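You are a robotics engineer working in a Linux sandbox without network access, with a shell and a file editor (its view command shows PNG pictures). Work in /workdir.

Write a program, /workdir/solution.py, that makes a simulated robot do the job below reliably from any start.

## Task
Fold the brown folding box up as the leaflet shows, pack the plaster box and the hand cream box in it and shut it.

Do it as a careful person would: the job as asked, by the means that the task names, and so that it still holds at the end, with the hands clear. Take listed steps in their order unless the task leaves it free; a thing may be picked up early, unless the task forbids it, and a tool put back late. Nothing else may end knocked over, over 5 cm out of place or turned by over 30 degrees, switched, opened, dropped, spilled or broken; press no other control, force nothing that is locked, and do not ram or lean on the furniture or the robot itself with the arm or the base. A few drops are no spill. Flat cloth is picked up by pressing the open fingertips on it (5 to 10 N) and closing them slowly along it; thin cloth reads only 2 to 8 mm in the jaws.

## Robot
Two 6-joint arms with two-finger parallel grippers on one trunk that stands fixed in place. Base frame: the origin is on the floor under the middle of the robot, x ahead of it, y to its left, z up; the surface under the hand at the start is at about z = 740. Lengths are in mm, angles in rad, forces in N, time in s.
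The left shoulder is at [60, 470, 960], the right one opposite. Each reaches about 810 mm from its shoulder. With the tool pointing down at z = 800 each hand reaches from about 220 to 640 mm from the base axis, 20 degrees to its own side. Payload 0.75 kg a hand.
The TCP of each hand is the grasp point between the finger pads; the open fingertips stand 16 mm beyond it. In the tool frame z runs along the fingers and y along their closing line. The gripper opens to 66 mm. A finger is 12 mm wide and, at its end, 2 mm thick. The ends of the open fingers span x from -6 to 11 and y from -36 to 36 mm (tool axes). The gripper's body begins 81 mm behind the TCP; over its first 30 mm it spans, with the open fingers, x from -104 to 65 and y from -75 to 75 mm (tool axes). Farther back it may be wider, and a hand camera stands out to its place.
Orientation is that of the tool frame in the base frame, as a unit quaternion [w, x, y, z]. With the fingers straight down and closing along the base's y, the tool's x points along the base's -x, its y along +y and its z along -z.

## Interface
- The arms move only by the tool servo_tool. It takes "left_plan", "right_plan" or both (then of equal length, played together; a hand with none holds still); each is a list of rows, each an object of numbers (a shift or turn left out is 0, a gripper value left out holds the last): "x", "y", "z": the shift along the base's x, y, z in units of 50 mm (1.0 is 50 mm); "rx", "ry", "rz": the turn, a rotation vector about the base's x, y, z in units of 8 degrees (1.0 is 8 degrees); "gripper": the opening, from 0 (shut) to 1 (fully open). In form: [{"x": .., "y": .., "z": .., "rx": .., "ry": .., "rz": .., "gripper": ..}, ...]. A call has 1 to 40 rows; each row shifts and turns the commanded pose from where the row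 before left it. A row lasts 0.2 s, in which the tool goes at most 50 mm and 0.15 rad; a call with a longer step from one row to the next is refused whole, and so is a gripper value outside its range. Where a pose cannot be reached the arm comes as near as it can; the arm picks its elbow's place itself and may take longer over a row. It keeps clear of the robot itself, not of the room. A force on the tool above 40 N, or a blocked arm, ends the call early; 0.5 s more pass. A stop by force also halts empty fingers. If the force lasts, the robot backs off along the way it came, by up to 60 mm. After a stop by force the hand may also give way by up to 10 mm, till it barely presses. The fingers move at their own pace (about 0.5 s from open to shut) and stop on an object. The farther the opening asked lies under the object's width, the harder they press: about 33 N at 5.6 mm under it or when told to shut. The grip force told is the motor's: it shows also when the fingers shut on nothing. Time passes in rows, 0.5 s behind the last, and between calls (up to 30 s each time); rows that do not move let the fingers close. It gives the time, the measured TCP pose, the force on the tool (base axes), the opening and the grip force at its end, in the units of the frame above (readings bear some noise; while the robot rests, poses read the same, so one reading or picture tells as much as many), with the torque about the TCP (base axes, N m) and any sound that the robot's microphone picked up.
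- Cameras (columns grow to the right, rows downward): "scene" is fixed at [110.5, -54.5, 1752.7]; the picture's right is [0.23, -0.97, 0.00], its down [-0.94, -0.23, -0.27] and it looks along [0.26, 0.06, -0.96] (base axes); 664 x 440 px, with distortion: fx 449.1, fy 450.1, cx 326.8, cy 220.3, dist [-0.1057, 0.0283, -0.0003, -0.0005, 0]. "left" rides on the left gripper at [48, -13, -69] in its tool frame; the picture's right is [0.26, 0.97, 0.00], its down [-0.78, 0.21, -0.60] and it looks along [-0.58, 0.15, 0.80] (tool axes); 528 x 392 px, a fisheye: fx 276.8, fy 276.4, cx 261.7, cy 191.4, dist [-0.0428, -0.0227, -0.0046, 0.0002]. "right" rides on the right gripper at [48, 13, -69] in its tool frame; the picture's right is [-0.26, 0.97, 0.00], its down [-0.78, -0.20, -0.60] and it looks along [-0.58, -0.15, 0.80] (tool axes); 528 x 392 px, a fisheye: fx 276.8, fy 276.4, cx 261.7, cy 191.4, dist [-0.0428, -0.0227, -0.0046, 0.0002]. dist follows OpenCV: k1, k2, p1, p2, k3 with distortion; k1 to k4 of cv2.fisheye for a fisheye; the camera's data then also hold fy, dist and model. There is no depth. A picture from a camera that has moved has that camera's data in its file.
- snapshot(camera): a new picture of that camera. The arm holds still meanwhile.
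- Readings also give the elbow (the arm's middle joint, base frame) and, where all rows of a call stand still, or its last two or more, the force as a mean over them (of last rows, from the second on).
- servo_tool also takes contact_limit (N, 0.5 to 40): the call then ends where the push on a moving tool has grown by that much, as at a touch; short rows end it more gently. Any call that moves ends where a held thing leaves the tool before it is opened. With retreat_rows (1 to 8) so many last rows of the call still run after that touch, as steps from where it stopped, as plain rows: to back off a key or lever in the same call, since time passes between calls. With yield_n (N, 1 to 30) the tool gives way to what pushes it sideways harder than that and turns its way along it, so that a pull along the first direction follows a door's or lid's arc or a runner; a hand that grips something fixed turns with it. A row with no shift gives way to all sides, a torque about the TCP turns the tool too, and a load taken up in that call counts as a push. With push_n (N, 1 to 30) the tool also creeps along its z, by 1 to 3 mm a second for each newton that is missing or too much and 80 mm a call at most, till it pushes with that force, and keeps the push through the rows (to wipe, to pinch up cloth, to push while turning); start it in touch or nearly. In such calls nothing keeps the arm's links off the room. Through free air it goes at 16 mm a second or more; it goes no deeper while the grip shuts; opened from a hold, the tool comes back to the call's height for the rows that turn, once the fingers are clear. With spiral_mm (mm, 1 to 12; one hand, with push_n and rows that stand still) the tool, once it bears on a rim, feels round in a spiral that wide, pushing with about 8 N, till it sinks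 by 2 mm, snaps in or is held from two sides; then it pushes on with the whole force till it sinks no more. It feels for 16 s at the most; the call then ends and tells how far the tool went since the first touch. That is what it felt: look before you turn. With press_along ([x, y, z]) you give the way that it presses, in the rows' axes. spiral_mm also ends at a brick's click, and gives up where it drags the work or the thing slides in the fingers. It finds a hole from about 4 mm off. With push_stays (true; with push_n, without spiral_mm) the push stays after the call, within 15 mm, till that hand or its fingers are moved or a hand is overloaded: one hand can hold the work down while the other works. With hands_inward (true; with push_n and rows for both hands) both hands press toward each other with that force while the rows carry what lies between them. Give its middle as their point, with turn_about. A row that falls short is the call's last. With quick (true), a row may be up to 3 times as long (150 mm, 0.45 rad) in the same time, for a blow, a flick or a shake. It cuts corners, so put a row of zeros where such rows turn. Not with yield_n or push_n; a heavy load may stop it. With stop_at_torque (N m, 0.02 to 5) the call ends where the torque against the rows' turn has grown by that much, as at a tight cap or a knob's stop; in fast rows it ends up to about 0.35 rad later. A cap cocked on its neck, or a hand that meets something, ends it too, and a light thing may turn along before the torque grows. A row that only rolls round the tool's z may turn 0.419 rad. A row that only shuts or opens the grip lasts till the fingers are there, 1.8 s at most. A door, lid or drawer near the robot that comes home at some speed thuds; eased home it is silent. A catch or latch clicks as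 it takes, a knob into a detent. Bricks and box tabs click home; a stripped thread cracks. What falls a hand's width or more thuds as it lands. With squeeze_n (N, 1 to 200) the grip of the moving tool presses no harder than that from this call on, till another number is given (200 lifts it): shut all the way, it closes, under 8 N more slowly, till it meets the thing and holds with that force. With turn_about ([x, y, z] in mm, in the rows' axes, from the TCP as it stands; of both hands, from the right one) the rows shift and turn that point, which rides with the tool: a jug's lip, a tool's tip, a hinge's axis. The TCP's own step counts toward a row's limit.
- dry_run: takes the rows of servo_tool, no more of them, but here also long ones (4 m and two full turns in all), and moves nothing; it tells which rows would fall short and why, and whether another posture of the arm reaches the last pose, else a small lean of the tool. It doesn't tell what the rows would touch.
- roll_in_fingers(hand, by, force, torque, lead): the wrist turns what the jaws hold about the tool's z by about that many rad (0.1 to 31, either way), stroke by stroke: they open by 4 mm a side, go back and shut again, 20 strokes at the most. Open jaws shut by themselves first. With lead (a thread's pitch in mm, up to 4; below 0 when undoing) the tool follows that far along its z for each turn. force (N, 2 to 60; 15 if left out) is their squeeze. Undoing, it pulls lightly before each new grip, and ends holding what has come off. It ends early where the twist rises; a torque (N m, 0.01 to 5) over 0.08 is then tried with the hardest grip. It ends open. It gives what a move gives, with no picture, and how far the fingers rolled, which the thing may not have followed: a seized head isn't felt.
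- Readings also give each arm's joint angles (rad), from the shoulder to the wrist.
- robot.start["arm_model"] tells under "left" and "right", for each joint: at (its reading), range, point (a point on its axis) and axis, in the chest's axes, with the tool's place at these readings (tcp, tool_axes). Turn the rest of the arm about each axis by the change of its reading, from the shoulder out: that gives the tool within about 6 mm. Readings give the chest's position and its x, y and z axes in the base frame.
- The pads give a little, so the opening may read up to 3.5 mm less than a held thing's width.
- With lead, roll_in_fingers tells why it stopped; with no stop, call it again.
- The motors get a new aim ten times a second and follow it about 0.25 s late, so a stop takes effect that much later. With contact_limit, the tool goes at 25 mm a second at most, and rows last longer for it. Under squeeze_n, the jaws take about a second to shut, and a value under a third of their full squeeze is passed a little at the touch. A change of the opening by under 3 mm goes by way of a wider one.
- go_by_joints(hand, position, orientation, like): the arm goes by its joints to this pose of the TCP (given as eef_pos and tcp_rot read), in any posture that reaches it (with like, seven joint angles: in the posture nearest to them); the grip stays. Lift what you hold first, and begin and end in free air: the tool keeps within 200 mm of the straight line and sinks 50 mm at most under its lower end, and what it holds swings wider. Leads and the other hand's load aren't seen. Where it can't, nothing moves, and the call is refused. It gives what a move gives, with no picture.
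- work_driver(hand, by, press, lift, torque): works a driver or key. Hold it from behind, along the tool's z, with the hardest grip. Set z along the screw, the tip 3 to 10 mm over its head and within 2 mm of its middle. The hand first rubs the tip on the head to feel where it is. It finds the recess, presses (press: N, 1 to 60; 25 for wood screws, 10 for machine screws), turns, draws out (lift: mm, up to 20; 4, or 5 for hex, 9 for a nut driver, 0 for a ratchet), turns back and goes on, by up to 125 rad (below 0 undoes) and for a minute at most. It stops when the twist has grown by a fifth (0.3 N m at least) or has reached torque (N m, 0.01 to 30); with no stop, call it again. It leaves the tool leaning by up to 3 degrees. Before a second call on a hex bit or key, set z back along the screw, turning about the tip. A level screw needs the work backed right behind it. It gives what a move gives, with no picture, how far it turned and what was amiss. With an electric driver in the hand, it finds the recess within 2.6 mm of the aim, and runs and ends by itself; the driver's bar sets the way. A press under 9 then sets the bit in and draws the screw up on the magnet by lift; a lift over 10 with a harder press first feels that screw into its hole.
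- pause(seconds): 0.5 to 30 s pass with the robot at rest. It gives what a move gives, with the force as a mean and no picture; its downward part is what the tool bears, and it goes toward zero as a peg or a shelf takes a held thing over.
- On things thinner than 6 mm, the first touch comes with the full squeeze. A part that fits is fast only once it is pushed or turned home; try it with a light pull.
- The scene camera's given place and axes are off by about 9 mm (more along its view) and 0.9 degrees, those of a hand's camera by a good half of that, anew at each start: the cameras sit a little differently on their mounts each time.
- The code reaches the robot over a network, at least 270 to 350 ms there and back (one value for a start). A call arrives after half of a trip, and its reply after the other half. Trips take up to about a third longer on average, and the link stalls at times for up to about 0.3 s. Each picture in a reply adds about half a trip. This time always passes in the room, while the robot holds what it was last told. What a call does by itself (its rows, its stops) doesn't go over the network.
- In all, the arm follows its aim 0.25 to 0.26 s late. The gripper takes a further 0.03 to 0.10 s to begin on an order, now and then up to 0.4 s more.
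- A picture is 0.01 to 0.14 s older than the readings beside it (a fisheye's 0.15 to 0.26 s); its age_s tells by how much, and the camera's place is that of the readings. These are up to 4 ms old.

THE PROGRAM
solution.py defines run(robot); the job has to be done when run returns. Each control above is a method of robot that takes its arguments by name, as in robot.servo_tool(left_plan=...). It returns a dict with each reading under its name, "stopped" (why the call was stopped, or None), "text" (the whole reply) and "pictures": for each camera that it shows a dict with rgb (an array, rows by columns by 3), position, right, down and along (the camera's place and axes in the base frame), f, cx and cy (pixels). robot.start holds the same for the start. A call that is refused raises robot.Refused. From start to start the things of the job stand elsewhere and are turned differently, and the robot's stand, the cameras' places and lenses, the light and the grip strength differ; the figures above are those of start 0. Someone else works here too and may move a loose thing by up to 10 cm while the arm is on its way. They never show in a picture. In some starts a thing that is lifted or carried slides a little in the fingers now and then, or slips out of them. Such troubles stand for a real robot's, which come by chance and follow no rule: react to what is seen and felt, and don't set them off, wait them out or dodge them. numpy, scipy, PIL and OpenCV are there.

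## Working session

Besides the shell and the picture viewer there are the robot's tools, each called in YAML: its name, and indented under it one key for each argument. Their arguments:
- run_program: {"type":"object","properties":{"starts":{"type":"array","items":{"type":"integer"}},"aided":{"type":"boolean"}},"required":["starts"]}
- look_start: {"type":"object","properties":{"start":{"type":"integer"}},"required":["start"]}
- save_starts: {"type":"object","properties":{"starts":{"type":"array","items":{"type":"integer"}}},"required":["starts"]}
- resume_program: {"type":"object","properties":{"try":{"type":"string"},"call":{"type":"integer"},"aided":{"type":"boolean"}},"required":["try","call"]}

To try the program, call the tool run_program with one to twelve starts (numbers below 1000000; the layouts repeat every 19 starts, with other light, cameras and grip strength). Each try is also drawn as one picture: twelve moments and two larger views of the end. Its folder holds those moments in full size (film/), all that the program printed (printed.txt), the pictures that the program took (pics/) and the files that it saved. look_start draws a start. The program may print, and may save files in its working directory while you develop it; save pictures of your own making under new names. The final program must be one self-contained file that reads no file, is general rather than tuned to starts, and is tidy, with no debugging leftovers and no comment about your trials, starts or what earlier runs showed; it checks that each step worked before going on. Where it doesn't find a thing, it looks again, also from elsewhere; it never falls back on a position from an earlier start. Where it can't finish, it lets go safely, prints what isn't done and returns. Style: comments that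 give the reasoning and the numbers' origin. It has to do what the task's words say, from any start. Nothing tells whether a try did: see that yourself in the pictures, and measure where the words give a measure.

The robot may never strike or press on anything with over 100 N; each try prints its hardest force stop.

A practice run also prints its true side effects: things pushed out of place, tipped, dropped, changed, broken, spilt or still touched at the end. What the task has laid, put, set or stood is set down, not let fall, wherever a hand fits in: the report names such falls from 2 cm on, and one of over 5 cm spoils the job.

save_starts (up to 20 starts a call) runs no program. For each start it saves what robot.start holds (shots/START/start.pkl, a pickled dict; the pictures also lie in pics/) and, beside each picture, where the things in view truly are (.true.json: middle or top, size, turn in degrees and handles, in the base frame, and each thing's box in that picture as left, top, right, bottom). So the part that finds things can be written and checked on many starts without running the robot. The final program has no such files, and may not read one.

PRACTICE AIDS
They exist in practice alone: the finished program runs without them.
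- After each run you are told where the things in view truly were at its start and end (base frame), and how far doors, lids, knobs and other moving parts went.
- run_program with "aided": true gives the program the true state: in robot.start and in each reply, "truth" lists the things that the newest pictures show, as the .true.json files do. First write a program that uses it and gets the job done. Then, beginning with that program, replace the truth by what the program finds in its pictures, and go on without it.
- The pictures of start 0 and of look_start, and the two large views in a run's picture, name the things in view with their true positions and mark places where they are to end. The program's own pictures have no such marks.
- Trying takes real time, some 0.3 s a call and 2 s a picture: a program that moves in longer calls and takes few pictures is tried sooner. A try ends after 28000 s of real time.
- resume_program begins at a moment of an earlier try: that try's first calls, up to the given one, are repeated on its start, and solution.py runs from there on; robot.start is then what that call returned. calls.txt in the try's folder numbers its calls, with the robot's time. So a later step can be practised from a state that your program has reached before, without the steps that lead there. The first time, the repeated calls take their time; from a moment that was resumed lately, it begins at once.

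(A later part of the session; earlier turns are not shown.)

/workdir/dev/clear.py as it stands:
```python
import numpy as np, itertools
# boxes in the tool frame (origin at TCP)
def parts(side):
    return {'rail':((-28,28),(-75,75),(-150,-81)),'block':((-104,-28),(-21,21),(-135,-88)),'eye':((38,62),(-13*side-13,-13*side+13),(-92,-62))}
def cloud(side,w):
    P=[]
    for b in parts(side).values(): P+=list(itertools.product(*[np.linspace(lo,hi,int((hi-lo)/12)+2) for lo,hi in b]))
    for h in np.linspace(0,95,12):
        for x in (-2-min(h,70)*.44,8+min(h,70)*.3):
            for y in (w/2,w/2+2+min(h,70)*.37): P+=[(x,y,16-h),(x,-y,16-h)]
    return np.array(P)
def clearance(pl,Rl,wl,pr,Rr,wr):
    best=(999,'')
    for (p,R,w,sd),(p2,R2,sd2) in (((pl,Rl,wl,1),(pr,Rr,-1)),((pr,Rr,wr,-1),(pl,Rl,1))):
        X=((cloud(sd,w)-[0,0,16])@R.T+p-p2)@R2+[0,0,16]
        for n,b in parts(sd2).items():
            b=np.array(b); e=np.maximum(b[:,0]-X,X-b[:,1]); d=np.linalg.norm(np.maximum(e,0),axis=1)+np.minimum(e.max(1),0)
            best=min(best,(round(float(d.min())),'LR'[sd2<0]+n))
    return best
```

```bash
cd /workdir; cat src/g_pack.py src/h_job.py; cat dev/build
```

```text
from f_fold import *
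# ---------------------------------------------------------------- the goods

# The room that the blank and the right hand's fingers need in front of the box, in its axes.
ELBOW_ROOM = np.array([(160, -130, 0), (100, -200, 0), (30, -225, 0),
                       (-30, -225, 0), (-100, -200, 0), (-160, -130, 0)])
# Goods are carried just above the box's walls.
CARRY = 70
# From this far back along the fingers, the hand's camera sees all of a good.
HOVER = 110
# In the box, goods come down clear of the raised lid and are then slid this far toward it.
SLIDE = 8
# What stands on the table and is not known is taken to be this high.
UNKNOWN_HEIGHT = 100

# How the right hand takes a good: it leans along the good's x, and grips this far from its middle.
Grip = namedtuple("Grip", "lean shift")


def cells(points):
    """The rows and columns of PLAN that points lie in."""
    index = np.rint((points - PLAN[0, 0])[..., :2] / CELL).astype(int)
    return tuple(np.moveaxis(np.clip(index, 0, np.array(PLAN.shape[:2]) - 1), -1, 0))


def hand_points(point):
    """Points on the fingers, the camera and the body of a hand."""
    half = point.opening / 2
    side = [(x, half + 2 + 0.37 * h, -h) for h in range(0, 71, 10)
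            for x in (-2 - 0.44 * h, 3, 8 + 0.3 * h)]
    side += [(42, 26, -80), (62, 26, -80), (28, 75, -97), (-28, 75, -97), (-104, 21, -104)]
    return point.place + np.r_[side, np.multiply(side, (1, -1, 1))] @ point.axes.T


def on_good(good, grip, gap, lift=0, back=0):
    """The Point with a good between the fingers, or above that, or back along the fingers."""
    axes = good.axes() @ tool(0, grip.lean)
    return Point(good.to_base([grip.shift, 0, 8 + lift]) - axes @ [3, 0, back], axes,
                 min(good.size[1] + 2 * gap, JAW), SLACK)


def holding(good, grip, lift):
    """The same, with the fingers left as they are."""
    return on_good(good, grip, 0, lift)._replace(opening=None)


class Packer(Folder):
    """Finding, picking up and setting down the goods, all with the right hand."""

    def __init__(self, robot):
        super().__init__(robot)
        self.goods = [Good(name, size) for name, size in GOODS.items()]
        self.bare = np.zeros(PLAN.shape[:2], np.uint8)

    def chart(self):
        """Find the goods, and map where nothing else stands on the grey table."""
        for good in self.goods:
            self.seek(good, self.right)
        for view in [self.look("scene"), *self.overlook(self.right, 200)]:
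            known = cv2.dilate(sum(view.draw(thing) for thing in (self.box, *self.goods)),
                               np.ones((11, 11), np.uint8))
            grey = (abs(view.chroma) < 0.17 * view.light) & (view.light > 70)
            self.bare |= view.at(np.uint8(grey | (known > 0)), view.project(PLAN))
        self.bare = cv2.medianBlur(self.bare, 7)

    def heights(self, good):
        """How high everything but this good stands, for each point of PLAN."""
        heights = np.where(self.bare, 0.0, UNKNOWN_HEIGHT)
        for thing in (self.box, *self.goods):
            if thing is not good:
                middle, half = thing.rim()[:2]
                np.maximum.at(heights, cells(middle), middle[:, 2] + abs(half[:, 2]) - TABLE)
        return cv2.dilate(heights, np.ones((3, 3), np.uint8))

    def plan(self, good, spots):
        """Choose a grip, and one of the spots, given as (cost, pose) with the cheapest first.

        The cost is about the millimetres by which the hand would graze something.
        """
        heights = self.heights(good) + TABLE

        def cost(placed, grip, lift=0):
            points = (on_good(placed, grip, 0, CARRY), on_good(placed, grip, 0, back=HOVER),
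                      on_good(placed, Grip(grip.lean, grip.shift + SLIDE), 0))
            try:
                q = np.array([self.right.joints_for(point) for point in points])
            except OutOfReach:
                return np.inf
            hand = hand_points(on_good(placed, grip, 6, lift))
            return (np.clip(heights[cells(hand)] - hand[:, 2], 0, 15).sum() / 10
                    + 100 * max(0.6 - q[:, 2].min(), abs(q[:, 5]).max() - 2.6, 0))

        picks = []
        for yaw, lean, shift in itertools.product((-90, 90), (10, 15, 20, 25, 30), (-0.2, -0.1, 0)):
            # A good is the same either way round, so the hand may lean toward either end.
            turned = good.but({"yaw": (good.state["yaw"] + 90) % 180 + yaw})
            grip = Grip(lean, shift * good.size[0])
            picks.append((cost(turned, grip) + lean / 10 - 10 * shift, turned, grip))
        picks.sort(key=lambda pick: pick[0])
        best = (np.inf,)
        for spot_cost, spot in spots:
            for pick_cost, turned, grip in picks:
                total = spot_cost + pick_cost
                if total >= best[0]:
                    break
                total += cost(good.but(spot), grip) + abs(spot["yaw"] - turned.state["yaw"]) / 60
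                if total < best[0]:
                    total += sum(cost(on_way, grip, CARRY) for on_way in turned.toward(spot, 5)[1:-1])
                if total < best[0]:
                    best = (total, turned.state["yaw"], grip, spot)
        if np.isinf(best[0]):
            raise OutOfReach(f"the {good.name} cannot be gripped where it lies")
        good.state["yaw"] = best[1]
        return best[2:]

    def draw_near(self, good):
        """Press on a good that lies too far off to be gripped, and drag it toward the shoulder."""
        arm, top = self.right, good.to_base([0, 0, good.size[2] + 3])
        away = unit((top - arm.shoulder) * (1, 1, 0))
        azimuth = np.degrees(np.arctan2(away[1], away[0]))
        self.move(arm, Point(top + 90 * UP, tool(azimuth, 40, azimuth), 20), Point(top + 12 * UP))
        self.push(arm, Point(top), Point(force=-6 * UP), Point(top - 50 * away))
        self.move(arm, *self.rise(arm, 150))
        self.seek(good, arm)

    def pinpoint(self, good):
        """Measure a good from near by. Tells whether it lay where it was thought to."""
        view, before = self.look("right"), dict(good.state)
        confirmed, in_view, _ = fit(good, [view], [(good.state, key, 8) for key in BENCH], 30)
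        if confirmed[0] < max(10, 0.6 * in_view[0]):
            score, pose = view.search(good)
            good.state |= pose
            if score < 0.7:
                self.seek(good, self.right)
            return False
        return all(abs(good.state[key] - before[key]) < 12 for key in before)

    def pick_up(self, good, spots):
        """Lift a good. Gives the grip, and the one of the spots that it was chosen for."""
        arm = self.right
        self.seek(good, arm)
        for _ in range(6):
            try:
                grip, spot = self.plan(good, spots)
            except OutOfReach:
                self.draw_near(good)
                continue
            self.move(arm, *self.rise(arm, 100), on_good(good, grip, 16, back=HOVER), Point())
            if self.pinpoint(good):
                self.move(arm, on_good(good, grip, 10, back=45), Point(), step=20)
                if self.pinpoint(good):
                    break
        else:
            raise Trouble(f"the hand cannot get over the {good.name}")
        self.move(arm, on_good(good, grip, 10, back=35), on_good(good, grip, 10), step=8)
        if arm.pose()[0][2] > arm.goal.place[2] + 8:
            raise Trouble(f"a finger has met something beside the {good.name}")
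        self.push(arm, Point(opening=15))
        if not good.size[2] - 4 < arm.width() < good.size[1] + 4:
            raise Trouble(f"the fingers have missed the {good.name}")
        self.carrying = True
        self.push(arm, holding(good, grip, CARRY), step=12)
        return grip, spot

    def bring(self, good, grip, spot):
        self.move(self.right, *[holding(held, grip, CARRY) for held in good.toward(spot, 9)], step=20)
        good.state |= spot

    def set_down(self, good, grip, slide=0):
        """Lower the good, slide it this far along its length and see where it has come to lie."""
        arm = self.right
        self.move(arm, holding(good, grip, 6), step=10)
        good.state |= zip("xyz", good.to_base([slide, 0, 0]))
        self.push(arm, holding(good, grip, 4), holding(good, grip, -2))
        self.carrying = False
        self.push(arm, Point(opening=min(arm.width() + 12, JAW)))
        self.move(arm, holding(good, grip, 45), step=10)
        self.move(arm, on_good(good, grip, 16, back=HOVER), Point())
        self.pinpoint(good)

    def clear_bench(self):
        """Set aside the goods that lie where the box is to be folded."""
        bench = self.box.but(BENCH)
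        needed = np.r_[self.box.rim()[0], bench.rim()[0], bench.to_base(ELBOW_ROOM)]
        free = np.ones_like(self.bare)
        cv2.fillConvexPoly(free, cv2.convexHull(np.int32(np.c_[cells(needed)[::-1]])), 0)
        for good in 2 * self.goods:
            if free[cells(good.rim()[0])].all():
                continue
            # The leaflets stand at the back of the table, and they look as grey as it does.
            room = free & (self.heights(good) == 0) & (PLAN[..., 0] < 640)
            room = (cv2.distanceTransform(room, cv2.DIST_L2, 5)
                    - cv2.distanceTransform(1 - room, cv2.DIST_L2, 5)) * CELL
            places = PLAN[58:160:3, 70:215:3].reshape(-1, 3)
            far = np.linalg.norm(places - good.to_base([0, 0, 0]), axis=1) / 50
            spots = []
            for yaw in range(-60, 151, 15):
                outline = good.but({"x": 0, "y": 0, "yaw": yaw}).rim()[0]
                margins = np.minimum(room[cells(places[:, None] + outline)].min(axis=1), 25)
                spots += [(cost, {"x": x, "y": y, "yaw": yaw})
                          for cost, (x, y, _) in zip(far - margins, places)]
            grip, spot = self.pick_up(good, sorted(spots, key=lambda spot: spot[0])[:1500])
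            self.bring(good, grip, spot)
            self.set_down(good, grip)

    def is_packed(self, good):
        """Whether a good lies in the box and leaves room for the wings and the flap."""
        x, y, _ = self.box.from_base(good.rim()[0]).T
        return abs(x).max() < LID_X - 2 * CARD and -58 < y.min() and y.max() < HALF_Y

    def pack(self, good, x):
        """Lay a good lengthwise in the box, this far to the side, and well back from the front."""
        def spot():
            return dict(zip("xyz", self.box.to_base([x, 1, CARD])), yaw=self.box.state["yaw"] + 90)

        self.stand_by(self.right)
        self.survey(("right", "scene"))
        grip, aim = self.pick_up(good, [(0, spot())])
        self.bring(good, grip, aim)
        # Someone may have moved the box meanwhile.
        self.survey(("left", "scene"))
        if any(abs(value - aim[key]) > 8 for key, value in spot().items()):
            self.bring(good, grip, spot())
        self.set_down(good, grip, SLIDE)
        self.survey(("right", "scene"))
        if not self.is_packed(good):
            raise Trouble(f"the {good.name} does not lie well in the box")
from g_pack import *
# ---------------------------------------------------------------- the job

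TRIES = 4
# What a step is called, what does it, and the creases that a failed try may have left anywhere.
Step = namedtuple("Step", "words action arguments creases", defaults=((), ()))


class Job(Packer):
    """The steps in their order, each tried again if it fails."""

    def steps(self):
        cream, plaster = self.goods
        lid = ("back wall", "lid", "flap")
        steps = [Step("lay the blank out", self.prepare)]
        for k, name in SIDE_NAME.items():
            steps.append(Step(f"raise the {name} side", self.raise_side, (k,),
                              (name + " side", name + " front ear", name + " back ear")))
        for k, e in ((1, 1), (-1, 1), (-1, -1), (1, -1)):
            ear = f"{SIDE_NAME[k]} {END_NAME[e]} ear"
            steps.append(Step(f"fold the {ear} in", self.fold_ear, (k, e),
                              (ear, SIDE_NAME[k] + " side")))
        steps.append(Step("fold and lock the front wall", self.fold_front, (),
                          ("front wall", "wall top", "inner wall")))
        steps.append(Step("raise the back wall", self.raise_back, (), lid))
        for k, name in SIDE_NAME.items():
            steps.append(Step(f"fold the {name} wing in", self.fold_wing, (k,), (*lid, name + " wing")))
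        return steps + [Step("fold the flap in", self.fold_flap, (), lid),
                        Step("pack the hand cream box", self.pack, (cream, -38)),
                        Step("pack the plaster box", self.pack, (plaster, 27)),
                        Step("shut the lid", self.shut, (), lid)]

    def prepare(self):
        """Calibrate roughly, make room, bring the blank to its working place and calibrate there."""
        self.calibrate(4)
        self.chart()
        self.clear_bench()
        self.survey(("scene",))
        # The first fingertip needs a strip of table beside the near side.
        self.centre(0.4, BENCH["x"] + 6)
        self.calibrate(8)
        self.stand_by(*self.arms)

    def let_go(self):
        """Set down what is carried, stop pressing, open the fingers and draw both hands back."""
        for arm in self.arms:
            with contextlib.suppress(Trouble):
                if self.carrying and arm is self.right and arm.width() > 18:
                    self.push(arm, Point(np.r_[arm.goal.place[:2], TABLE + 8]), step=8)
            if arm is self.right:
                self.carrying = False
            with contextlib.suppress(Trouble):
                self.push(arm, Point(opening=max(arm.width() + 10, 30) if arm.width() < 56 else JAW,
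                                     force=SLACK))
                self.push(arm, Point(arm.goal.place - 90 * arm.goal.axes[:, 2]), step=10)

    def attempt(self, step, first):
        for tried in range(TRIES):
            try:
                if tried and not first:
                    self.stand_by(*self.arms)
                    self.survey(expected={name: self.box.state[name] for name in step.creases})
                if not first:
                    self.centre()
                step.action(*step.arguments)
                return True
            except Trouble as trouble:
                print(f"Trying to {step.words}: {trouble}.")
                self.let_go()
        return False

    def work(self):
        steps = self.steps()
        for i, step in enumerate(steps):
            if not self.attempt(step, i == 0):
                print("Not done: " + "; ".join(step.words for step in steps[i:]) + ".")
                break
        else:
            print("The box is folded, packed and shut.")
        with contextlib.suppress(Trouble):
            self.park(*self.arms)


def run(robot):
    Job(robot).work()
#!/usr/bin/env python3
import glob,sys
parts=[]
for f in sorted(glob.glob('/workdir/src/[a-h]_*.py')):
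    t=open(f).read()
    if t.startswith('from '): t=t.split('\n',1)[1]
    parts.append(t.strip('\n'))
open(sys.argv[1] if len(sys.argv)>1 else '/workdir/solution.py','w').write('\n\n\n'.join(parts)+'\n')
```

```bash
cd /workdir; cat dev/lf; echo; A=20 B=95 W=190 dev/lf 091_start215 'zzzz' | head -120
```

```text
#!/bin/bash
/workdir/dev/lg "$@" | sed -E 's/\[[LR]\([^)]*\)\] ?//; s/ L\([^)]*\) e\([^)]*\) F\([^)]*\) R/ R/; s/stopped in row.*left the.*/stop/' | awk 'NF>2'

22    cal err [ 0.2 -2.9  0.5] 217/220 159/159 145/146 106/106 106/106 137/138 177/177 132/132 125/126
22    off [ 0.   0.4 -0.5 -1.   1.5  0.2] [ 0.7  0.6 -0.4 -3.1  1.1 -0.4]
23    seek hand [-3.  9.  1.]
24    seek plas [-5.  8. -8.]
26 overlook:67 R(-252,-175,279) e(2,-1,-1) F(-2,-1,-1) 
29    see err [ 0.  -3.   0.3] 216/217
30 slide_blank:31 L(1,123,15) e(-2,3,-1) F(-1,-1,2) w39 R(3,-164,14) e(0,-4,-3) F(1,1,0) w40 
31 slide_blank:34 L(-2,120,3) e(-5,0,-2) F(-4,1,9) w40 R(7,-163,4) e(4,-3,-1) F(5,2,5) w40 box(405,74,14,0)
35    see err [-0.1 -3.5  0.4] 90/90 113/113 192/193
36 slide_blank:31 L(0,119,17) e(-3,-1,1) F(1,-1,1) w40 R(1,-160,15) e(-2,0,-1) F(1,1,1) w40 
37 slide_blank:34 L(-2,120,3) e(-5,0,-2) F(-4,1,11) w40 R(6,-164,2) e(3,-4,-3) F(7,2,2) w39 box(398,75,9,0)
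41    see err [-0.6 -3.7  0.3] 101/104 109/109 190/191
42 slide_blank:31 L(0,120,14) e(-3,0,-2) F(1,-1,2) w40 R(1,-158,15) e(-2,2,-1) F(1,0,2) w40 
43 slide_blank:34 L(-1,119,3) e(-4,-1,-2) F(-4,2,10) w40 R(6,-164,2) e(3,-4,-3) F(6,3,2) w40 box(395,75,6,0)
47    see err [-0.8 -3.9  0.3] 106/109 107/108 192/195
48 slide_blank:31 L(1,120,16) e(-2,0,0) F(1,-1,1) w40 R(2,-160,14) e(-1,0,-2) F(0,0,0) w40 
49 slide_blank:34 L(0,119,3) e(-3,-1,-2) F(-3,2,9) w40 R(6,-165,2) e(3,-5,-3) F(6,2,3) w39 
53    see err [-1.  -3.9  0.4] 106/108 108/108 198/199
54 slide_blank:31 L(1,118,15) e(-2,-2,-1) F(1,0,2) w40 R(2,-161,15) e(-1,-1,-1) F(1,1,1) w40 
55 slide_blank:34 L(0,119,3) e(-3,-1,-2) F(-3,1,9) w40 R(6,-164,2) e(3,-4,-3) F(5,2,1) w40 
56 stand_by:63 R(0,-117,128) e(0,0,0) F(2,3,-1) w64 box(393,76,4,0)
59    see err [-0.7 -3.9  0.2] 113/113 108/108 200/202
60 slide_blank:31 L(2,119,16) e(-1,-1,0) F(1,-1,1) w40 R(1,-160,15) e(-2,0,-1) F(1,1,1) w40 
61 slide_blank:34 L(1,121,3) e(-2,1,-2) F(-3,2,9) w40 R(5,-163,2) e(2,-3,-3) F(5,2,3) w40 
65    see err [-0.8 -3.8  0.3] 112/114 105/105 205/205
65 TROUBLE Trouble('the box does not slide to where both hands reach it') ['prepare:40', 'centre:62']
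66 let_go:53 L(1,119,128) e(-1,0,0) F(2,-2,-1) 
67 let_go:55 L(3,182,190) e(-1,-1,-1) F(-1,0,-2) 
68 let_go:53 R(-5,-117,128) e(0,-1,0) F(0,0,-3) w64 
69 let_go:55 R(-6,-179,191) e(1,0,-1) F(3,2,-1) w64 
90    cal err [-1.4 -3.7  0.4] 224/225 161/162 148/148 111/111 112/112 132/134 184/184 146/147 112/113
90    off [ 0.1  0.3 -0.5 -1.   1.6  0.4] [ 0.7  0.6 -0.5 -3.1  1.2 -0.4]
91    seek hand [-3.  9.  1.]
92    seek plas [-5.  8. -8.]
94 overlook:67 R(-139,-264,280) e(-1,-1,0) F(-1,-2,-1) w64 
Trying to lay the blank out: the box does not slide to where both hands reach it.
```

```bash
cd /workdir; A=410 B=450 W=220 dev/lf 091_start88 'zzzz' | head -120
```

```text
411    see err [-1.  -1.9 -0. ] 230/270 117/148
412 set_down:172 R(26,4,17) e(0,0,-1) F(1,1,0) w50 g34 plaster(409,72,21,91,1)
413 set_down:174 R(26,15,13) e(0,3,3) F(-2,-2,1) w50 g33 plaster(408,83,17,91,1)
414 set_down:176 R(26,12,10) e(0,0,0) F(-1,-2,1) w62 plaster(408,82,14,91,0)
415 set_down:177 R(27,12,59) e(1,1,2) F(0,0,-2) w62 
416 set_down:178 R(25,-27,113) e(0,-1,-3) F(5,5,-2) 
417    pin True [-1.5 -1.7  0.5] 55/59 [0.2 0.6 0.5]
419    see err [-1.8 -2.4 -0.2] 101/115 145/175
419 == MARK 13 pack the plaster box t=928
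420 tuck_flap:416 R(-1,-86,35) e(-1,0,-1) F(-2,-2,1) 
421 tuck_flap:418 L(1,207,69) e(-2,0,-2) F(-3,0,2) 
422 tuck_flap:419 L(4,77,69) e(1,1,-2) F(-2,3,2) back=87 lid=33 FBE=89
423 tuck_flap:420 L(5,51,62) e(2,-1,1) F(-2,3,1) back=90 lid=66 NBE=90
425    see err [-2.  -1.9  0.1] lid 66/66~1 flap 56/56~4 8/18 167/170
426 tuck_flap:427 R(-1,-91,106) e(-1,1,1) F(-3,-2,0) 
427 tuck_flap:429 R(2,-63,77) e(2,-4,-2) F(-3,-6,1) back=89 lid=68 flap=111
428 tuck_flap:430 R(2,-69,59) e(2,-5,-7) F(-1,-2,-1) lid=78 flap=102
429 tuck_flap:432 R(1,-103,73) e(1,-1,0) F(3,2,-2) back=87 lid=81 flap=93
431    see err [-2.1 -0.6 -0. ] lid 77/81~0 flap 62/93~3 56/72 154/155
431 TROUBLE Trouble('the flap is at 62 degrees') ['shut:441', 'tuck_flap:434', 'require:130']
432 let_go:53 L(4,48,56) e(2,-1,1) F(3,-1,5) box(383,68,0,0)
433 let_go:55 L(3,85,137) e(1,1,0) F(0,0,-2) 
434 let_go:53 R(2,-102,74) e(1,1,2) F(-2,-2,0) 
435 let_go:55 R(1,-168,135) e(0,0,1) F(3,3,-2) 
439    see err [-1.9 -1.6  0.1] back 87/87~1 lid 82/82~1 flap 58/93~4 82/84 97/98 194/195
440 shut:442 R(-3,-61,84) e(-3,-1,1) F(-2,-2,0) 
441 shut:443 R(0,-61,54) e(0,-1,-1) F(-3,-1,5) lid=92 flap=88 cream(344,82,16,-89,0)
442 shut:445 L(3,149,172) e(1,0,-1) F(0,-1,-2) 
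447    see err [0.5 4.  0.7] lid 87/92~0 flap 90/88~10 96/100 104/104 195/195
447 == MARK 14 shut the lid t=994
447 END {'front': 90, 'top': 94, 'inner': 85, 'back': 88, 'lid': 92, 'flap': 88, 'NS': 90, 'NFE': 90, 'NBE': 89, 'NW': 92, 'FS': 90, 'FFE': 90, 'FBE': 89, 'FW': 92, 'x': 382, 'y': 68, 'yaw': 0}
Trying to shut the lid: the flap is at 62 degrees.
```

```bash
cd /workdir; ls runs | tail -12; ls runs/091_start88/pics | grep png | tail -14; cat dev/tracer.py | head -120
```

```text
085_start66
085_start71
086_start44
091_start13
091_start215
091_start222
091_start225
091_start244
091_start78
091_start88
091_start90
091_start91
445_scene.png
451_right.png
452_right.png
453_scene.png
458_right.png
459_scene.png
464_right.png
465_scene.png
471_left.png
472_right.png
473_scene.png
479_left.png
480_right.png
481_scene.png
"""dev: run a Job with a trace of truth after each call"""
import sys,pickle,io,traceback,time; sys.path[:0]=['/workdir/src','/workdir/dev']
import numpy as np, cv2
from kin0 import boxpose
from clear import clearance
try: from h_job import *
except ImportError: from f_fold import *; Job=Folder
import e_eyes
np.set_printoptions(precision=1,suppress=True,linewidth=200)
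TN={n:'box '+n.replace('near','left').replace('far','right').replace('wing','lid wing').replace('flap','lid flap') for n in HINGES}
SH={n:''.join(w[0] for w in n.split()).upper() if ' ' in n and n[:3] in('nea','far') else n.replace('wall','').strip() for n in HINGES}
FMIN=12; Arm.halted=False
def ints(v): return '('+','.join(str(int(round(x))) for x in v)+')'
class Spy:
    def __init__(s,robot): s.r=robot; s.start=robot.start; s.Refused=robot.Refused; s.n=0; s.out=open('log.txt','w'); s.log=[]; s.T={}; s.shown={}; s.job=None; s.last={}; s.pose=None; s.t0=time.time(); s.take(robot.start)
    def p(s,*a): print(s.n,*a,file=s.out,flush=True)
    def take(s,r):
        T={t['name'].replace('brown folding ',''):t for t in r.get('truth') or []}; s.T|=T
        if 'box' in T: c,R=boxpose(T); s.pose=np.r_[(c+R@[0,1.5,0])[:2],np.degrees(turn_vector(R)[2])]
    def true(s): return {n:s.T[TN[n]]['now'] for n in HINGES if TN[n] in s.T}|({} if s.pose is None else dict(zip(('x','y','yaw'),s.pose)))
    def changes(s):
        o=[]; t=s.true()
        for n in HINGES:
            if n in t and abs(t[n]-s.shown.get(n,0))>1.5: o.append(f'{SH[n]}={t[n]:.0f}'); s.shown[n]=t[n]
        if s.pose is not None:
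            v=np.r_[s.pose,s.T['box']['tilt']]
            if abs(v-s.shown.get('pose',0)).max()>1.9: o.append('box'+ints(v)); s.shown['pose']=v
        for n in GOODS:
            if n in s.T:
                v=np.r_[s.T[n]['centre'],s.T[n]['yaw'],s.T[n].get('tilt',0)]-[0,0,740,0,0]
                if abs(v-s.shown.get(n,0)).max()>2.5: o.append(n.split()[-2]+ints(v)); s.shown[n]=v
        return ' '.join(o)
    def where(s):
        st=[f for f in traceback.extract_stack() if '/src/' in f.filename and 'b_arm' not in f.filename and f.name not in('braced','look','survey')]
        return f'{st[-1].name}:{st[-1].lineno}' if st else ''
    def __getattr__(s,name):
        if name.startswith('__'): raise AttributeError(name)
        def f(**kw):
            s.n+=1; r=getattr(s.r,name)(**kw); s.take(r); j=s.job
            if 'left_eef_pos' in r: s.last={k:v for k,v in r.items() if k not in('pictures','truth')}
            extra=[l for l in r['text'].split('\n') if not l.startswith(('clock','left_','right_','chest','left joints','right joints','taken','stops so far'))]
            o=[]
            if name=='snapshot':
                pic=dict(r['pictures'][kw['camera']]); pic['rgb']=cv2.imencode('.jpg',pic['rgb'],[cv2.IMWRITE_JPEG_QUALITY,97,cv2.IMWRITE_JPEG_SAMPLING_FACTOR,cv2.IMWRITE_JPEG_SAMPLING_FACTOR_444])[1]
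                s.log.append(dict(n=s.n,cam=kw['camera'],tag=s.where(),pic=pic,true=s.true(),T=dict(s.T),read=s.last))
            elif j and name in('servo_tool','pause'):
                for a in j.arms: a.reading=r
                for a in j.arms:
                    if a.name+'_plan' in kw:
                        A=j.box.axes(); p=a.pose()[0]; o.append(f'{a.name[0].upper()}{ints(j.box.from_base(p))} e{ints((p-a.goal.place)@A)} F{ints(a.force()@A)} w{a.width():.{int(a.width()<13)}f}'+(f' g{r[a.name+"_gripper_force"]:.0f}' if r[a.name+'_gripper_force']>2 else ''))
                    elif np.linalg.norm(a.force())>FMIN: o.append(f'[{a.name[0].upper()}{ints(a.force())}]')
                c=clearance(*j.left.pose(),j.left.width(),*j.right.pose(),j.right.width())
                if c[0]<8: o.append(f'NEAR{c}')
            ch=s.changes()
            if s.where().startswith(('seat','lock')) and 'front wall' in s.true():
                t=s.true(); f,a,b=t['front wall'],t['wall top'],t['inner wall']; ch+=f' tab y{-53*cosd(f)-7*cosd(f+a)-53*cosd(f+a+b):.1f} z{1.5+53*sind(f)+7*sind(f+a)+53*sind(f+a+b):.2f}'
            if extra or ch or (o and not s.where().startswith(('stand_by','park','calib'))): s.p(s.where(),*o,ch,*(['!',' | '.join(extra)[:130]] if extra else []))
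            return r
        return f
    def dump(s,job):
        f=io.BytesIO(); P=pickle.Pickler(f); P.persistent_id=lambda o:'spy' if o is s else None
        for a in job.arms: a.reading={k:v for k,v in a.reading.items() if k not in('pictures','truth')}
        P.dump(job); return f.getvalue()
    def mark(s,name): open(f'state{s.n}.pkl','wb').write(s.dump(s.job)); s.p('== MARK',name,f't={time.time()-s.t0:.0f}')
    def load(s,run,n):
        U=pickle.Unpickler(open(f'/workdir/runs/{run}/state{n}.pkl','rb')); U.persistent_load=lambda i:s; s.n=n; s.job=U.load(); return s.job
    def guard(s,fn):
        try: fn()
        except Exception as e: s.p('EXC',repr(e),[f'{t.name}:{t.lineno}' for t in traceback.extract_tb(e.__traceback__)][2:])
        finally: pickle.dump(s.log,open('log.pkl','wb')); s.p('END',{SH.get(k,k):round(v) for k,v in s.true().items()})
LAST={}
def spyfit(*a,_f=fit): LAST['fit']=_f(*a); return LAST['fit']
import g_pack; e_eyes.fit=g_pack.fit=spyfit
class Traced(Job):
    def __init__(s,spy): super().__init__(spy); spy.job=s
    def report(s,tag,names):
        t=s.robot.true(); st=s.box.state; ok,n,sd=LAST['fit']
        s.robot.p('  ',tag,'err',np.array([st[k]-t.get(k,0) for k in('x','y','yaw')]),*[f'{SH[k]} {st[k]:.0f}/{t.get(k,-99):.0f}~{d:.0f}' for k,d in zip(names,sd[3:])],*[f'{a}/{b}' for a,b in zip(ok,n)])
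    def survey(s,cameras=("left","right","scene"),expected=None):
        before=s.robot.dump(s); n0=len(s.robot.log)
        try: return super().survey(cameras,expected)
        finally:
            s.report('see',expected or {}); s.robot.log[-1]|=dict(survey=dict(job=before,count=len(s.robot.log)-n0,expected=expected),after=dict(s.box.state))
    def calibrate(s,count):
        try: return super().calibrate(count)
        finally: s.report('cal',{}); s.robot.p('   off',*[np.degrees(a.offsets) for a in s.arms])
    def gerr(s,g):
        t=s.robot.T.get(g.name)
        return np.r_[g.state['x']-t['centre'][0],g.state['y']-t['centre'][1],(g.state['yaw']-t['yaw']+90)%180-90] if t else ints([g.state[k] for k in BENCH])
    def pinpoint(s,g):
        before=s.robot.dump(s); n=len(s.robot.log); r=super().pinpoint(g); ok,m,sd=LAST['fit']; s.robot.log[n]|=dict(pin=dict(job=before,name=g.name,after=dict(g.state)))
        s.robot.p('   pin',r,s.gerr(g),f'{ok[0]}/{m[0]}',sd); return r
    def seek(s,t,a):
        super().seek(t,a)
        if t is not s.box: s.robot.p('   seek',t.name[:4],s.gerr(t))
    def plan(s,g,spots):
        r=super().plan(g,spots); s.robot.p('   plan',g.name[:4],round(g.state['yaw']),ints(r[0]),ints([r[1][k] for k in BENCH])); return r
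    def let_go(s):
        e=sys.exception(); s.robot.p('TROUBLE',repr(e)[:120],[f'{t.name}:{t.lineno}' for t in traceback.extract_tb(e.__traceback__) if 'b_arm' not in t.filename and '/src/' in t.filename][1:]); s.troubles=getattr(s,'troubles',0)+1
        if s.troubles>MAXT[0]: raise SystemError('enough')
        super().let_go()
    def go(s,first=0,last=99):
        for i,st in list(enumerate(s.steps()))[first:last+1]:
            if not s.attempt(st,i==0): return s.robot.p('GAVE UP',st.words)
            s.robot.mark(f'{i} {st.words}')
MAXT=[3]
```

```bash
cd /workdir; python3 -c "
import cv2,numpy as np
d='runs/091_start88/pics/'
ims=[cv2.imread(d+n) for n in ('458_right.png','464_right.png','472_right.png','480_right.png')]
import glob
s=sorted(glob.glob(d+'*_right.png'))[0]; print(s)
ims+= [cv2.imread(s), cv2.imread(d+'479_left.png')]
cv2.imwrite('tmp/a.png',np.vstack([np.hstack(ims[:3]),np.hstack(ims[3:])]))
"
```

```text
runs/091_start88/pics/000_right.png
```

View /workdir/tmp/a.png

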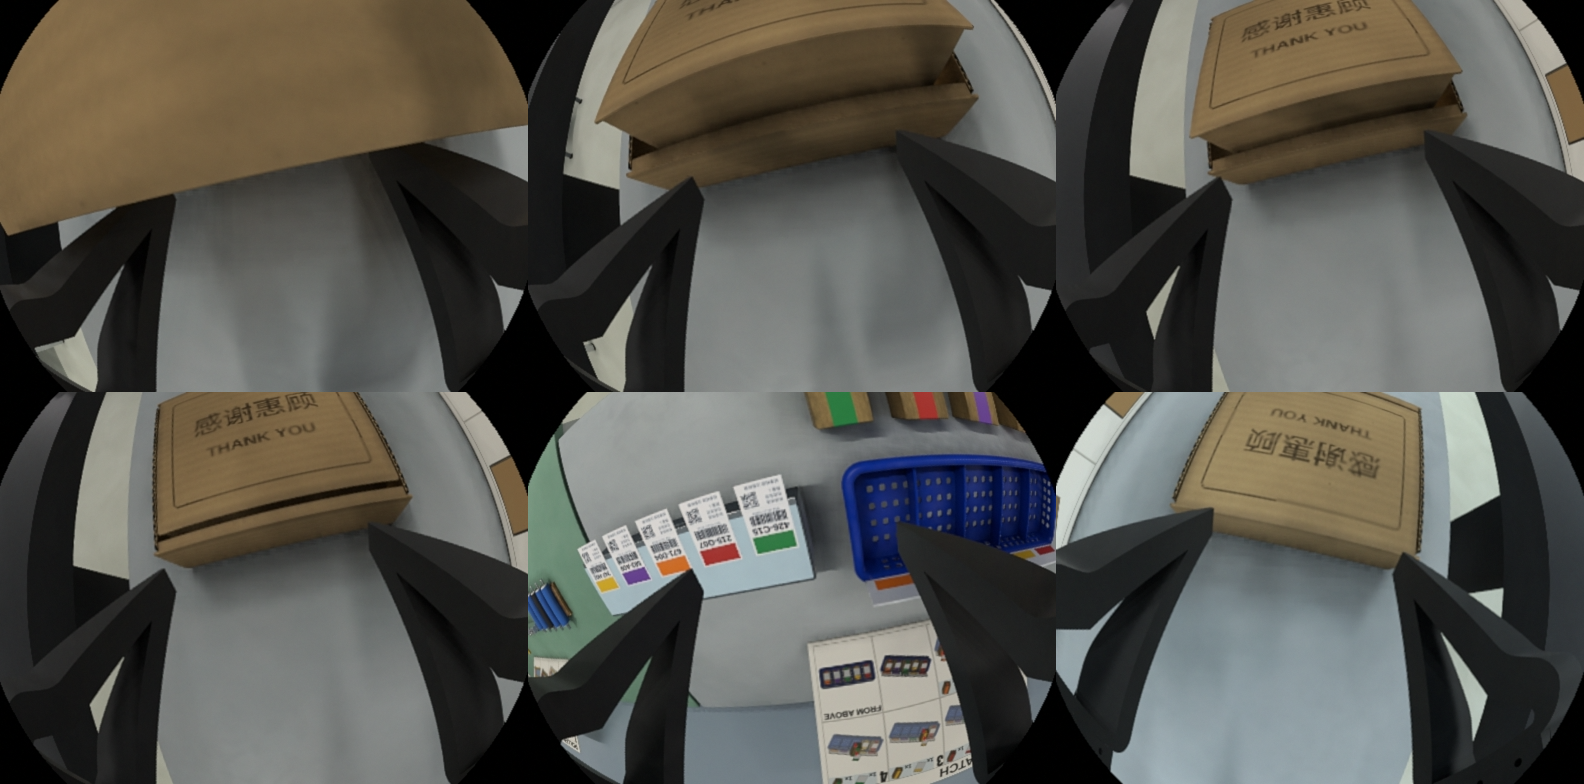

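```bash
cd /workdir; ls runs/091_start88/pics | head -12; ls -la runs/091_start88/pics/000* shots/88/pics/ 2>/dev/null; python3 -c "
import cv2,numpy as np,glob
d='runs/091_start88/pics/'
fs=sorted(glob.glob(d+'*.png'))[:6]; print(fs)
ims=[cv2.resize(cv2.imread(f),(528,392)) for f in fs]
cv2.imwrite('tmp/a.png',np.vstack([np.hstack(ims[:3]),np.hstack(ims[3:])]))
"; cat runs/091_start88/pics/000_right.json
```

```text
000_left.json
000_left.png
000_right.json
000_right.png
000_scene.json
000_scene.png
003_scene.json
003_scene.png
004_scene.json
004_scene.png
006_left.json
006_left.png
-rw-r--r-- 1 agent agent    273 Jan  1  1970 runs/091_start88/pics/000_left.json
-rw-r--r-- 1 agent agent 262023 Jan  1  1970 runs/091_start88/pics/000_left.png
-rw-r--r-- 1 agent agent    276 Jan  1  1970 runs/091_start88/pics/000_right.json
-rw-r--r-- 1 agent agent 267497 Jan  1  1970 runs/091_start88/pics/000_right.png
-rw-r--r-- 1 agent agent    278 Jan  1  1970 runs/091_start88/pics/000_scene.json
-rw-r--r-- 1 agent agent 402829 Jan  1  1970 runs/091_start88/pics/000_scene.png

shots/88/pics/:
total 948
drwxr-xr-x 2 agent agent   4096 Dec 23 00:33 .
drwxr-xr-x 3 agent agent   4096 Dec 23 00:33 ..
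-rw-r--r-- 1 agent agent    273 Jan  1  1970 000_left.json
-rw-r--r-- 1 agent agent 262023 Jan  1  1970 000_left.png
-rw-r--r-- 1 agent agent   3098 Jan  1  1970 000_left.true.json
-rw-r--r-- 1 agent agent    276 Jan  1  1970 000_right.json
-rw-r--r-- 1 agent agent 267497 Jan  1  1970 000_right.png
-rw-r--r-- 1 agent agent   2903 Jan  1  1970 000_right.true.json
-rw-r--r-- 1 agent agent    278 Jan  1  1970 000_scene.json
-rw-r--r-- 1 agent agent 402829 Jan  1  1970 000_scene.png
-rw-r--r-- 1 agent agent   3226 Jan  1  1970 000_scene.true.json
['runs/091_start88/pics/000_left.png', 'runs/091_start88/pics/000_right.png', 'runs/091_start88/pics/000_scene.png', 'runs/091_start88/pics/003_scene.png', 'runs/091_start88/pics/004_scene.png', 'runs/091_start88/pics/006_left.png']
{"position": [373.9, -750.0, 1076.9], "right": [0.2558, 0.9667, 0.0064], "down": [0.7819, -0.2108, 0.5867], "along": [0.5684, -0.1451, -0.8099], "f": 276.8, "cx": 261.7, "cy": 191.4, "fy": 276.4, "dist": [-0.0428, -0.0227, -0.0046, 0.0002], "model": "fisheye", "age_s": 0.186}
```

View /workdir/tmp/a.png

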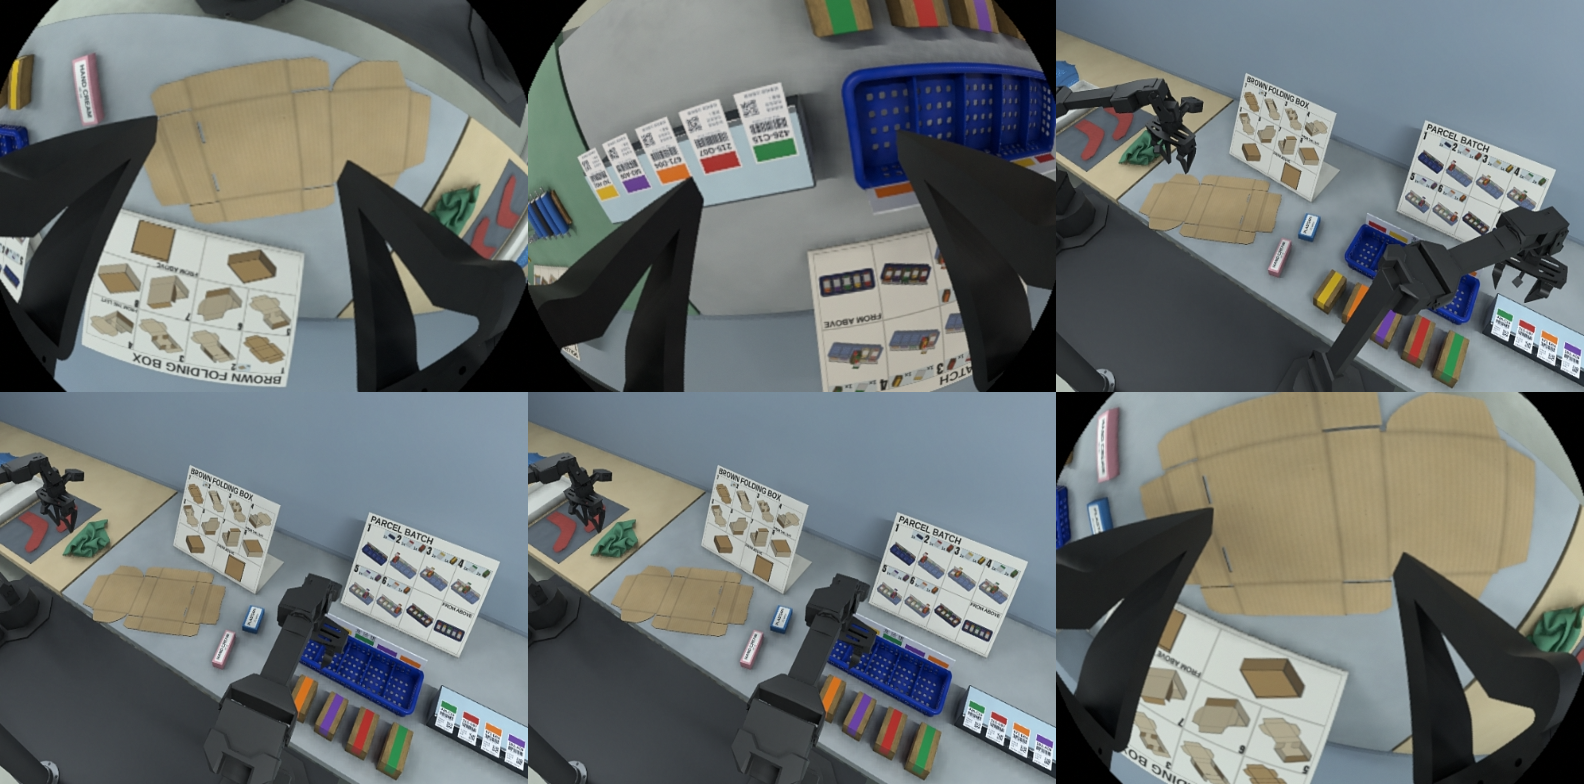

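```bash
cd /workdir; for f in runs/0[6-9]*/log.txt; do grep -E "see err.* lid [0-9]+/[0-9]+~[0-9]+ flap" $f | grep -v " back " | sed -E 's/.*\] lid/lid/; s/ [0-9]+\/[0-9]+( [0-9]+\/[0-9]+)+$//' | tr '\n' '|' | sed "s#^#$(basename $(dirname $f)) #"; echo; done | awk 'NF>2' | cut -c1-170 | tail -60
```

```text
067_start0 lid 22/20~0 flap -29/-24~1 NW 84/89~2|
068_start0 lid 22/20~0 flap -32/-26~1 NW 85/90~2|lid 22/20~0 flap -39/-36~2 FW 98/93~2|lid 6/20~0 flap 61/56~1|lid 65/64~1 flap 15/56~10|lid 76/76~0 flap 103/98~5|lid 87/
070_start1 lid 18/20~0 flap -34/-30~1 NW 88/91~9|lid 20/20~0 flap -42/-37~2 FW 97/93~2|lid 66/66~1 flap 49/56~7|lid 77/79~0 flap 99/95~5|lid 87/94~0 flap 91/86~10|
070_start2 lid 19/20~0 flap -44/-38~3 NW 87/94~8|lid 21/20~0 flap -41/-38~2 FW 97/93~2|lid 64/65~0 flap 51/56~7|lid 76/79~0 flap 117/95~6|lid 88/94~0 flap 91/86~10|
079_start22 lid 15/18~0 flap -34/-34~2 NW 92/91~3|lid 19/17~0 flap -41/-37~2 FW 95/93~2|lid 61/65~4 flap 59/55~4|lid 78/82~0 flap 113/93~6|lid 87/94~0 flap 92/86~10|
079_start23 lid 17/20~0 flap -38/-38~2 NW 89/93~9|lid 20/20~0 flap -37/-38~2 FW 96/94~2|lid 64/64~0 flap 53/56~6|lid 76/80~0 flap 112/94~5|lid 87/94~0 flap 91/86~10|
079_start24 lid 16/18~0 flap -41/-40~2 NW 93/94~10|lid 18/18~0 flap -43/-41~2 FW 96/93~1|lid 68/67~2 flap 58/54~4|lid 78/82~0 flap 111/93~6|lid 87/94~0 flap 91/86~10|
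079_start36 lid 17/21~0 flap -37/-38~2 NW 87/94~9|lid 18/20~0 flap -37/-38~2 FW 96/93~2|lid 65/65~0 flap 56/54~1|lid 75/78~0 flap 122/95~7|lid 87/94~0 flap 91/86~10|
080_start34 lid 18/20~0 flap -38/-36~2 NW 90/94~9|lid 22/20~0 flap -39/-36~2 FW 96/94~2|lid 66/65~1 flap 60/56~4|lid 78/82~0 flap 112/93~6|lid 90/95~1 flap 91/85~10|
081_start28 lid 9/18~1 flap -35/-38~3 NW 91/94~10|lid 18/18~0 flap -41/-38~2 FW 96/93~2|lid 69/67~1 flap 8/55~10|lid 77/78~0 flap 106/97~4|lid 88/95~0 flap 91/85~10|
081_start31 lid 17/21~0 flap -39/-39~2 NW 77/94~1|lid 18/20~0 flap -44/-42~1 NW 77/94~1|lid 19/20~0 flap -43/-42~2 NW 77/94~1|lid 19/19~0 flap -44/-42~2 NW 76/94~1|
081_start33 lid 15/20~0 flap -38/-40~2 NW 89/93~9|lid 18/20~0 flap -39/-40~2 FW 96/93~1|lid 65/66~1 flap 51/54~7|lid 78/82~0 flap 117/93~7|lid 87/94~0 flap 92/86~10|
081_start35 lid 15/20~0 flap -36/-38~2 NW 92/94~10|lid 21/20~0 flap -40/-38~2 FW 96/93~2|lid 65/65~0 flap 57/54~7|lid 76/77~0 flap 117/96~6|lid 87/93~0 flap 90/86~10|
081_start37 lid 6/13~0 flap -20/-24~2 NW 101/88~10|lid 10/8~0 flap -38/-34~3 FW 96/93~1|
081_start38 lid 17/20~0 flap -39/-38~1 NW 86/94~8|lid 21/20~0 flap -40/-38~1 FW 95/93~2|lid 63/63~0 flap 55/56~3|lid 76/78~0 flap 104/95~4|lid 87/94~0 flap 91/86~10|
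081_start46 lid 11/15~0 flap -24/-25~2 NW 89/89~9|
082_start30 lid 69/67~1 flap 18/55~7|lid 79/82~0 flap 116/93~8|lid 87/94~0 flap 92/86~10|
084_start37 lid 64/65~0 flap 56/56~4|lid 76/80~0 flap 112/94~5|lid 87/94~0 flap 92/85~10|
084_start39 lid 64/64~1 flap 50/56~7|lid 78/81~0 flap 104/93~6|lid 87/94~0 flap 70/86~10|
084_start40 lid 64/64~0 flap 58/59~5|lid 77/81~0 flap 105/93~5|lid 87/95~0 flap 91/85~10|
084_start44 lid 67/67~0 flap 55/57~1|lid 78/81~0 flap 100/93~5|lid 87/94~0 flap 91/85~10|
084_start45 lid 64/64~0 flap 59/56~7|lid 78/81~0 flap 102/94~5|lid 87/94~0 flap 91/86~10|
084_start48 lid 65/65~0 flap 55/56~2|lid 76/79~0 flap 112/95~4|lid 87/94~0 flap 92/86~10|
084_start50 lid 66/66~0 flap 54/55~1|lid 77/78~0 flap 105/97~5|lid 87/94~0 flap 63/86~5|
084_start51 lid 65/66~1 flap 44/56~9|lid 78/81~0 flap 96/94~6|lid 87/95~0 flap 91/85~10|
084_start65 lid 66/65~0 flap 54/54~1|lid 78/82~0 flap 123/93~7|lid 87/94~0 flap 67/86~7|
086_start44 lid 87/94~0 flap 71/85~10|
091_start13 lid 66/66~0 flap 57/56~1|lid 78/82~0 flap 123/93~7|lid 92/94~1 flap 91/86~10|
091_start215 lid 68/67~1 flap 61/56~7|lid 79/82~0 flap 105/93~5|lid 88/94~0 flap 93/86~10|
091_start222 lid 65/65~1 flap 56/56~8|lid 77/81~0 flap 111/93~5|lid 87/95~0 flap 90/85~10|
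091_start225 lid 64/65~0 flap 54/56~5|lid 76/79~0 flap 110/94~4|lid 86/94~0 flap 69/86~9|
091_start244 lid 64/65~0 flap 53/56~3|lid 76/77~0 flap 123/96~6|lid 87/94~0 flap 92/86~10|
091_start78 lid 65/65~1 flap 61/56~7|lid 75/77~0 flap 123/96~6|lid 95/94~9 flap 91/86~10|
091_start88 lid 66/66~1 flap 56/56~4|lid 77/81~0 flap 62/93~3|lid 87/92~0 flap 90/88~10|
091_start90 lid 66/66~0 flap 58/55~1|lid 79/80~0 flap 101/95~9|lid 87/94~0 flap 91/86~10|
091_start91 lid 65/65~0 flap 56/56~1|lid 76/79~0 flap 113/95~6|lid 87/94~0 flap 91/86~10|
```

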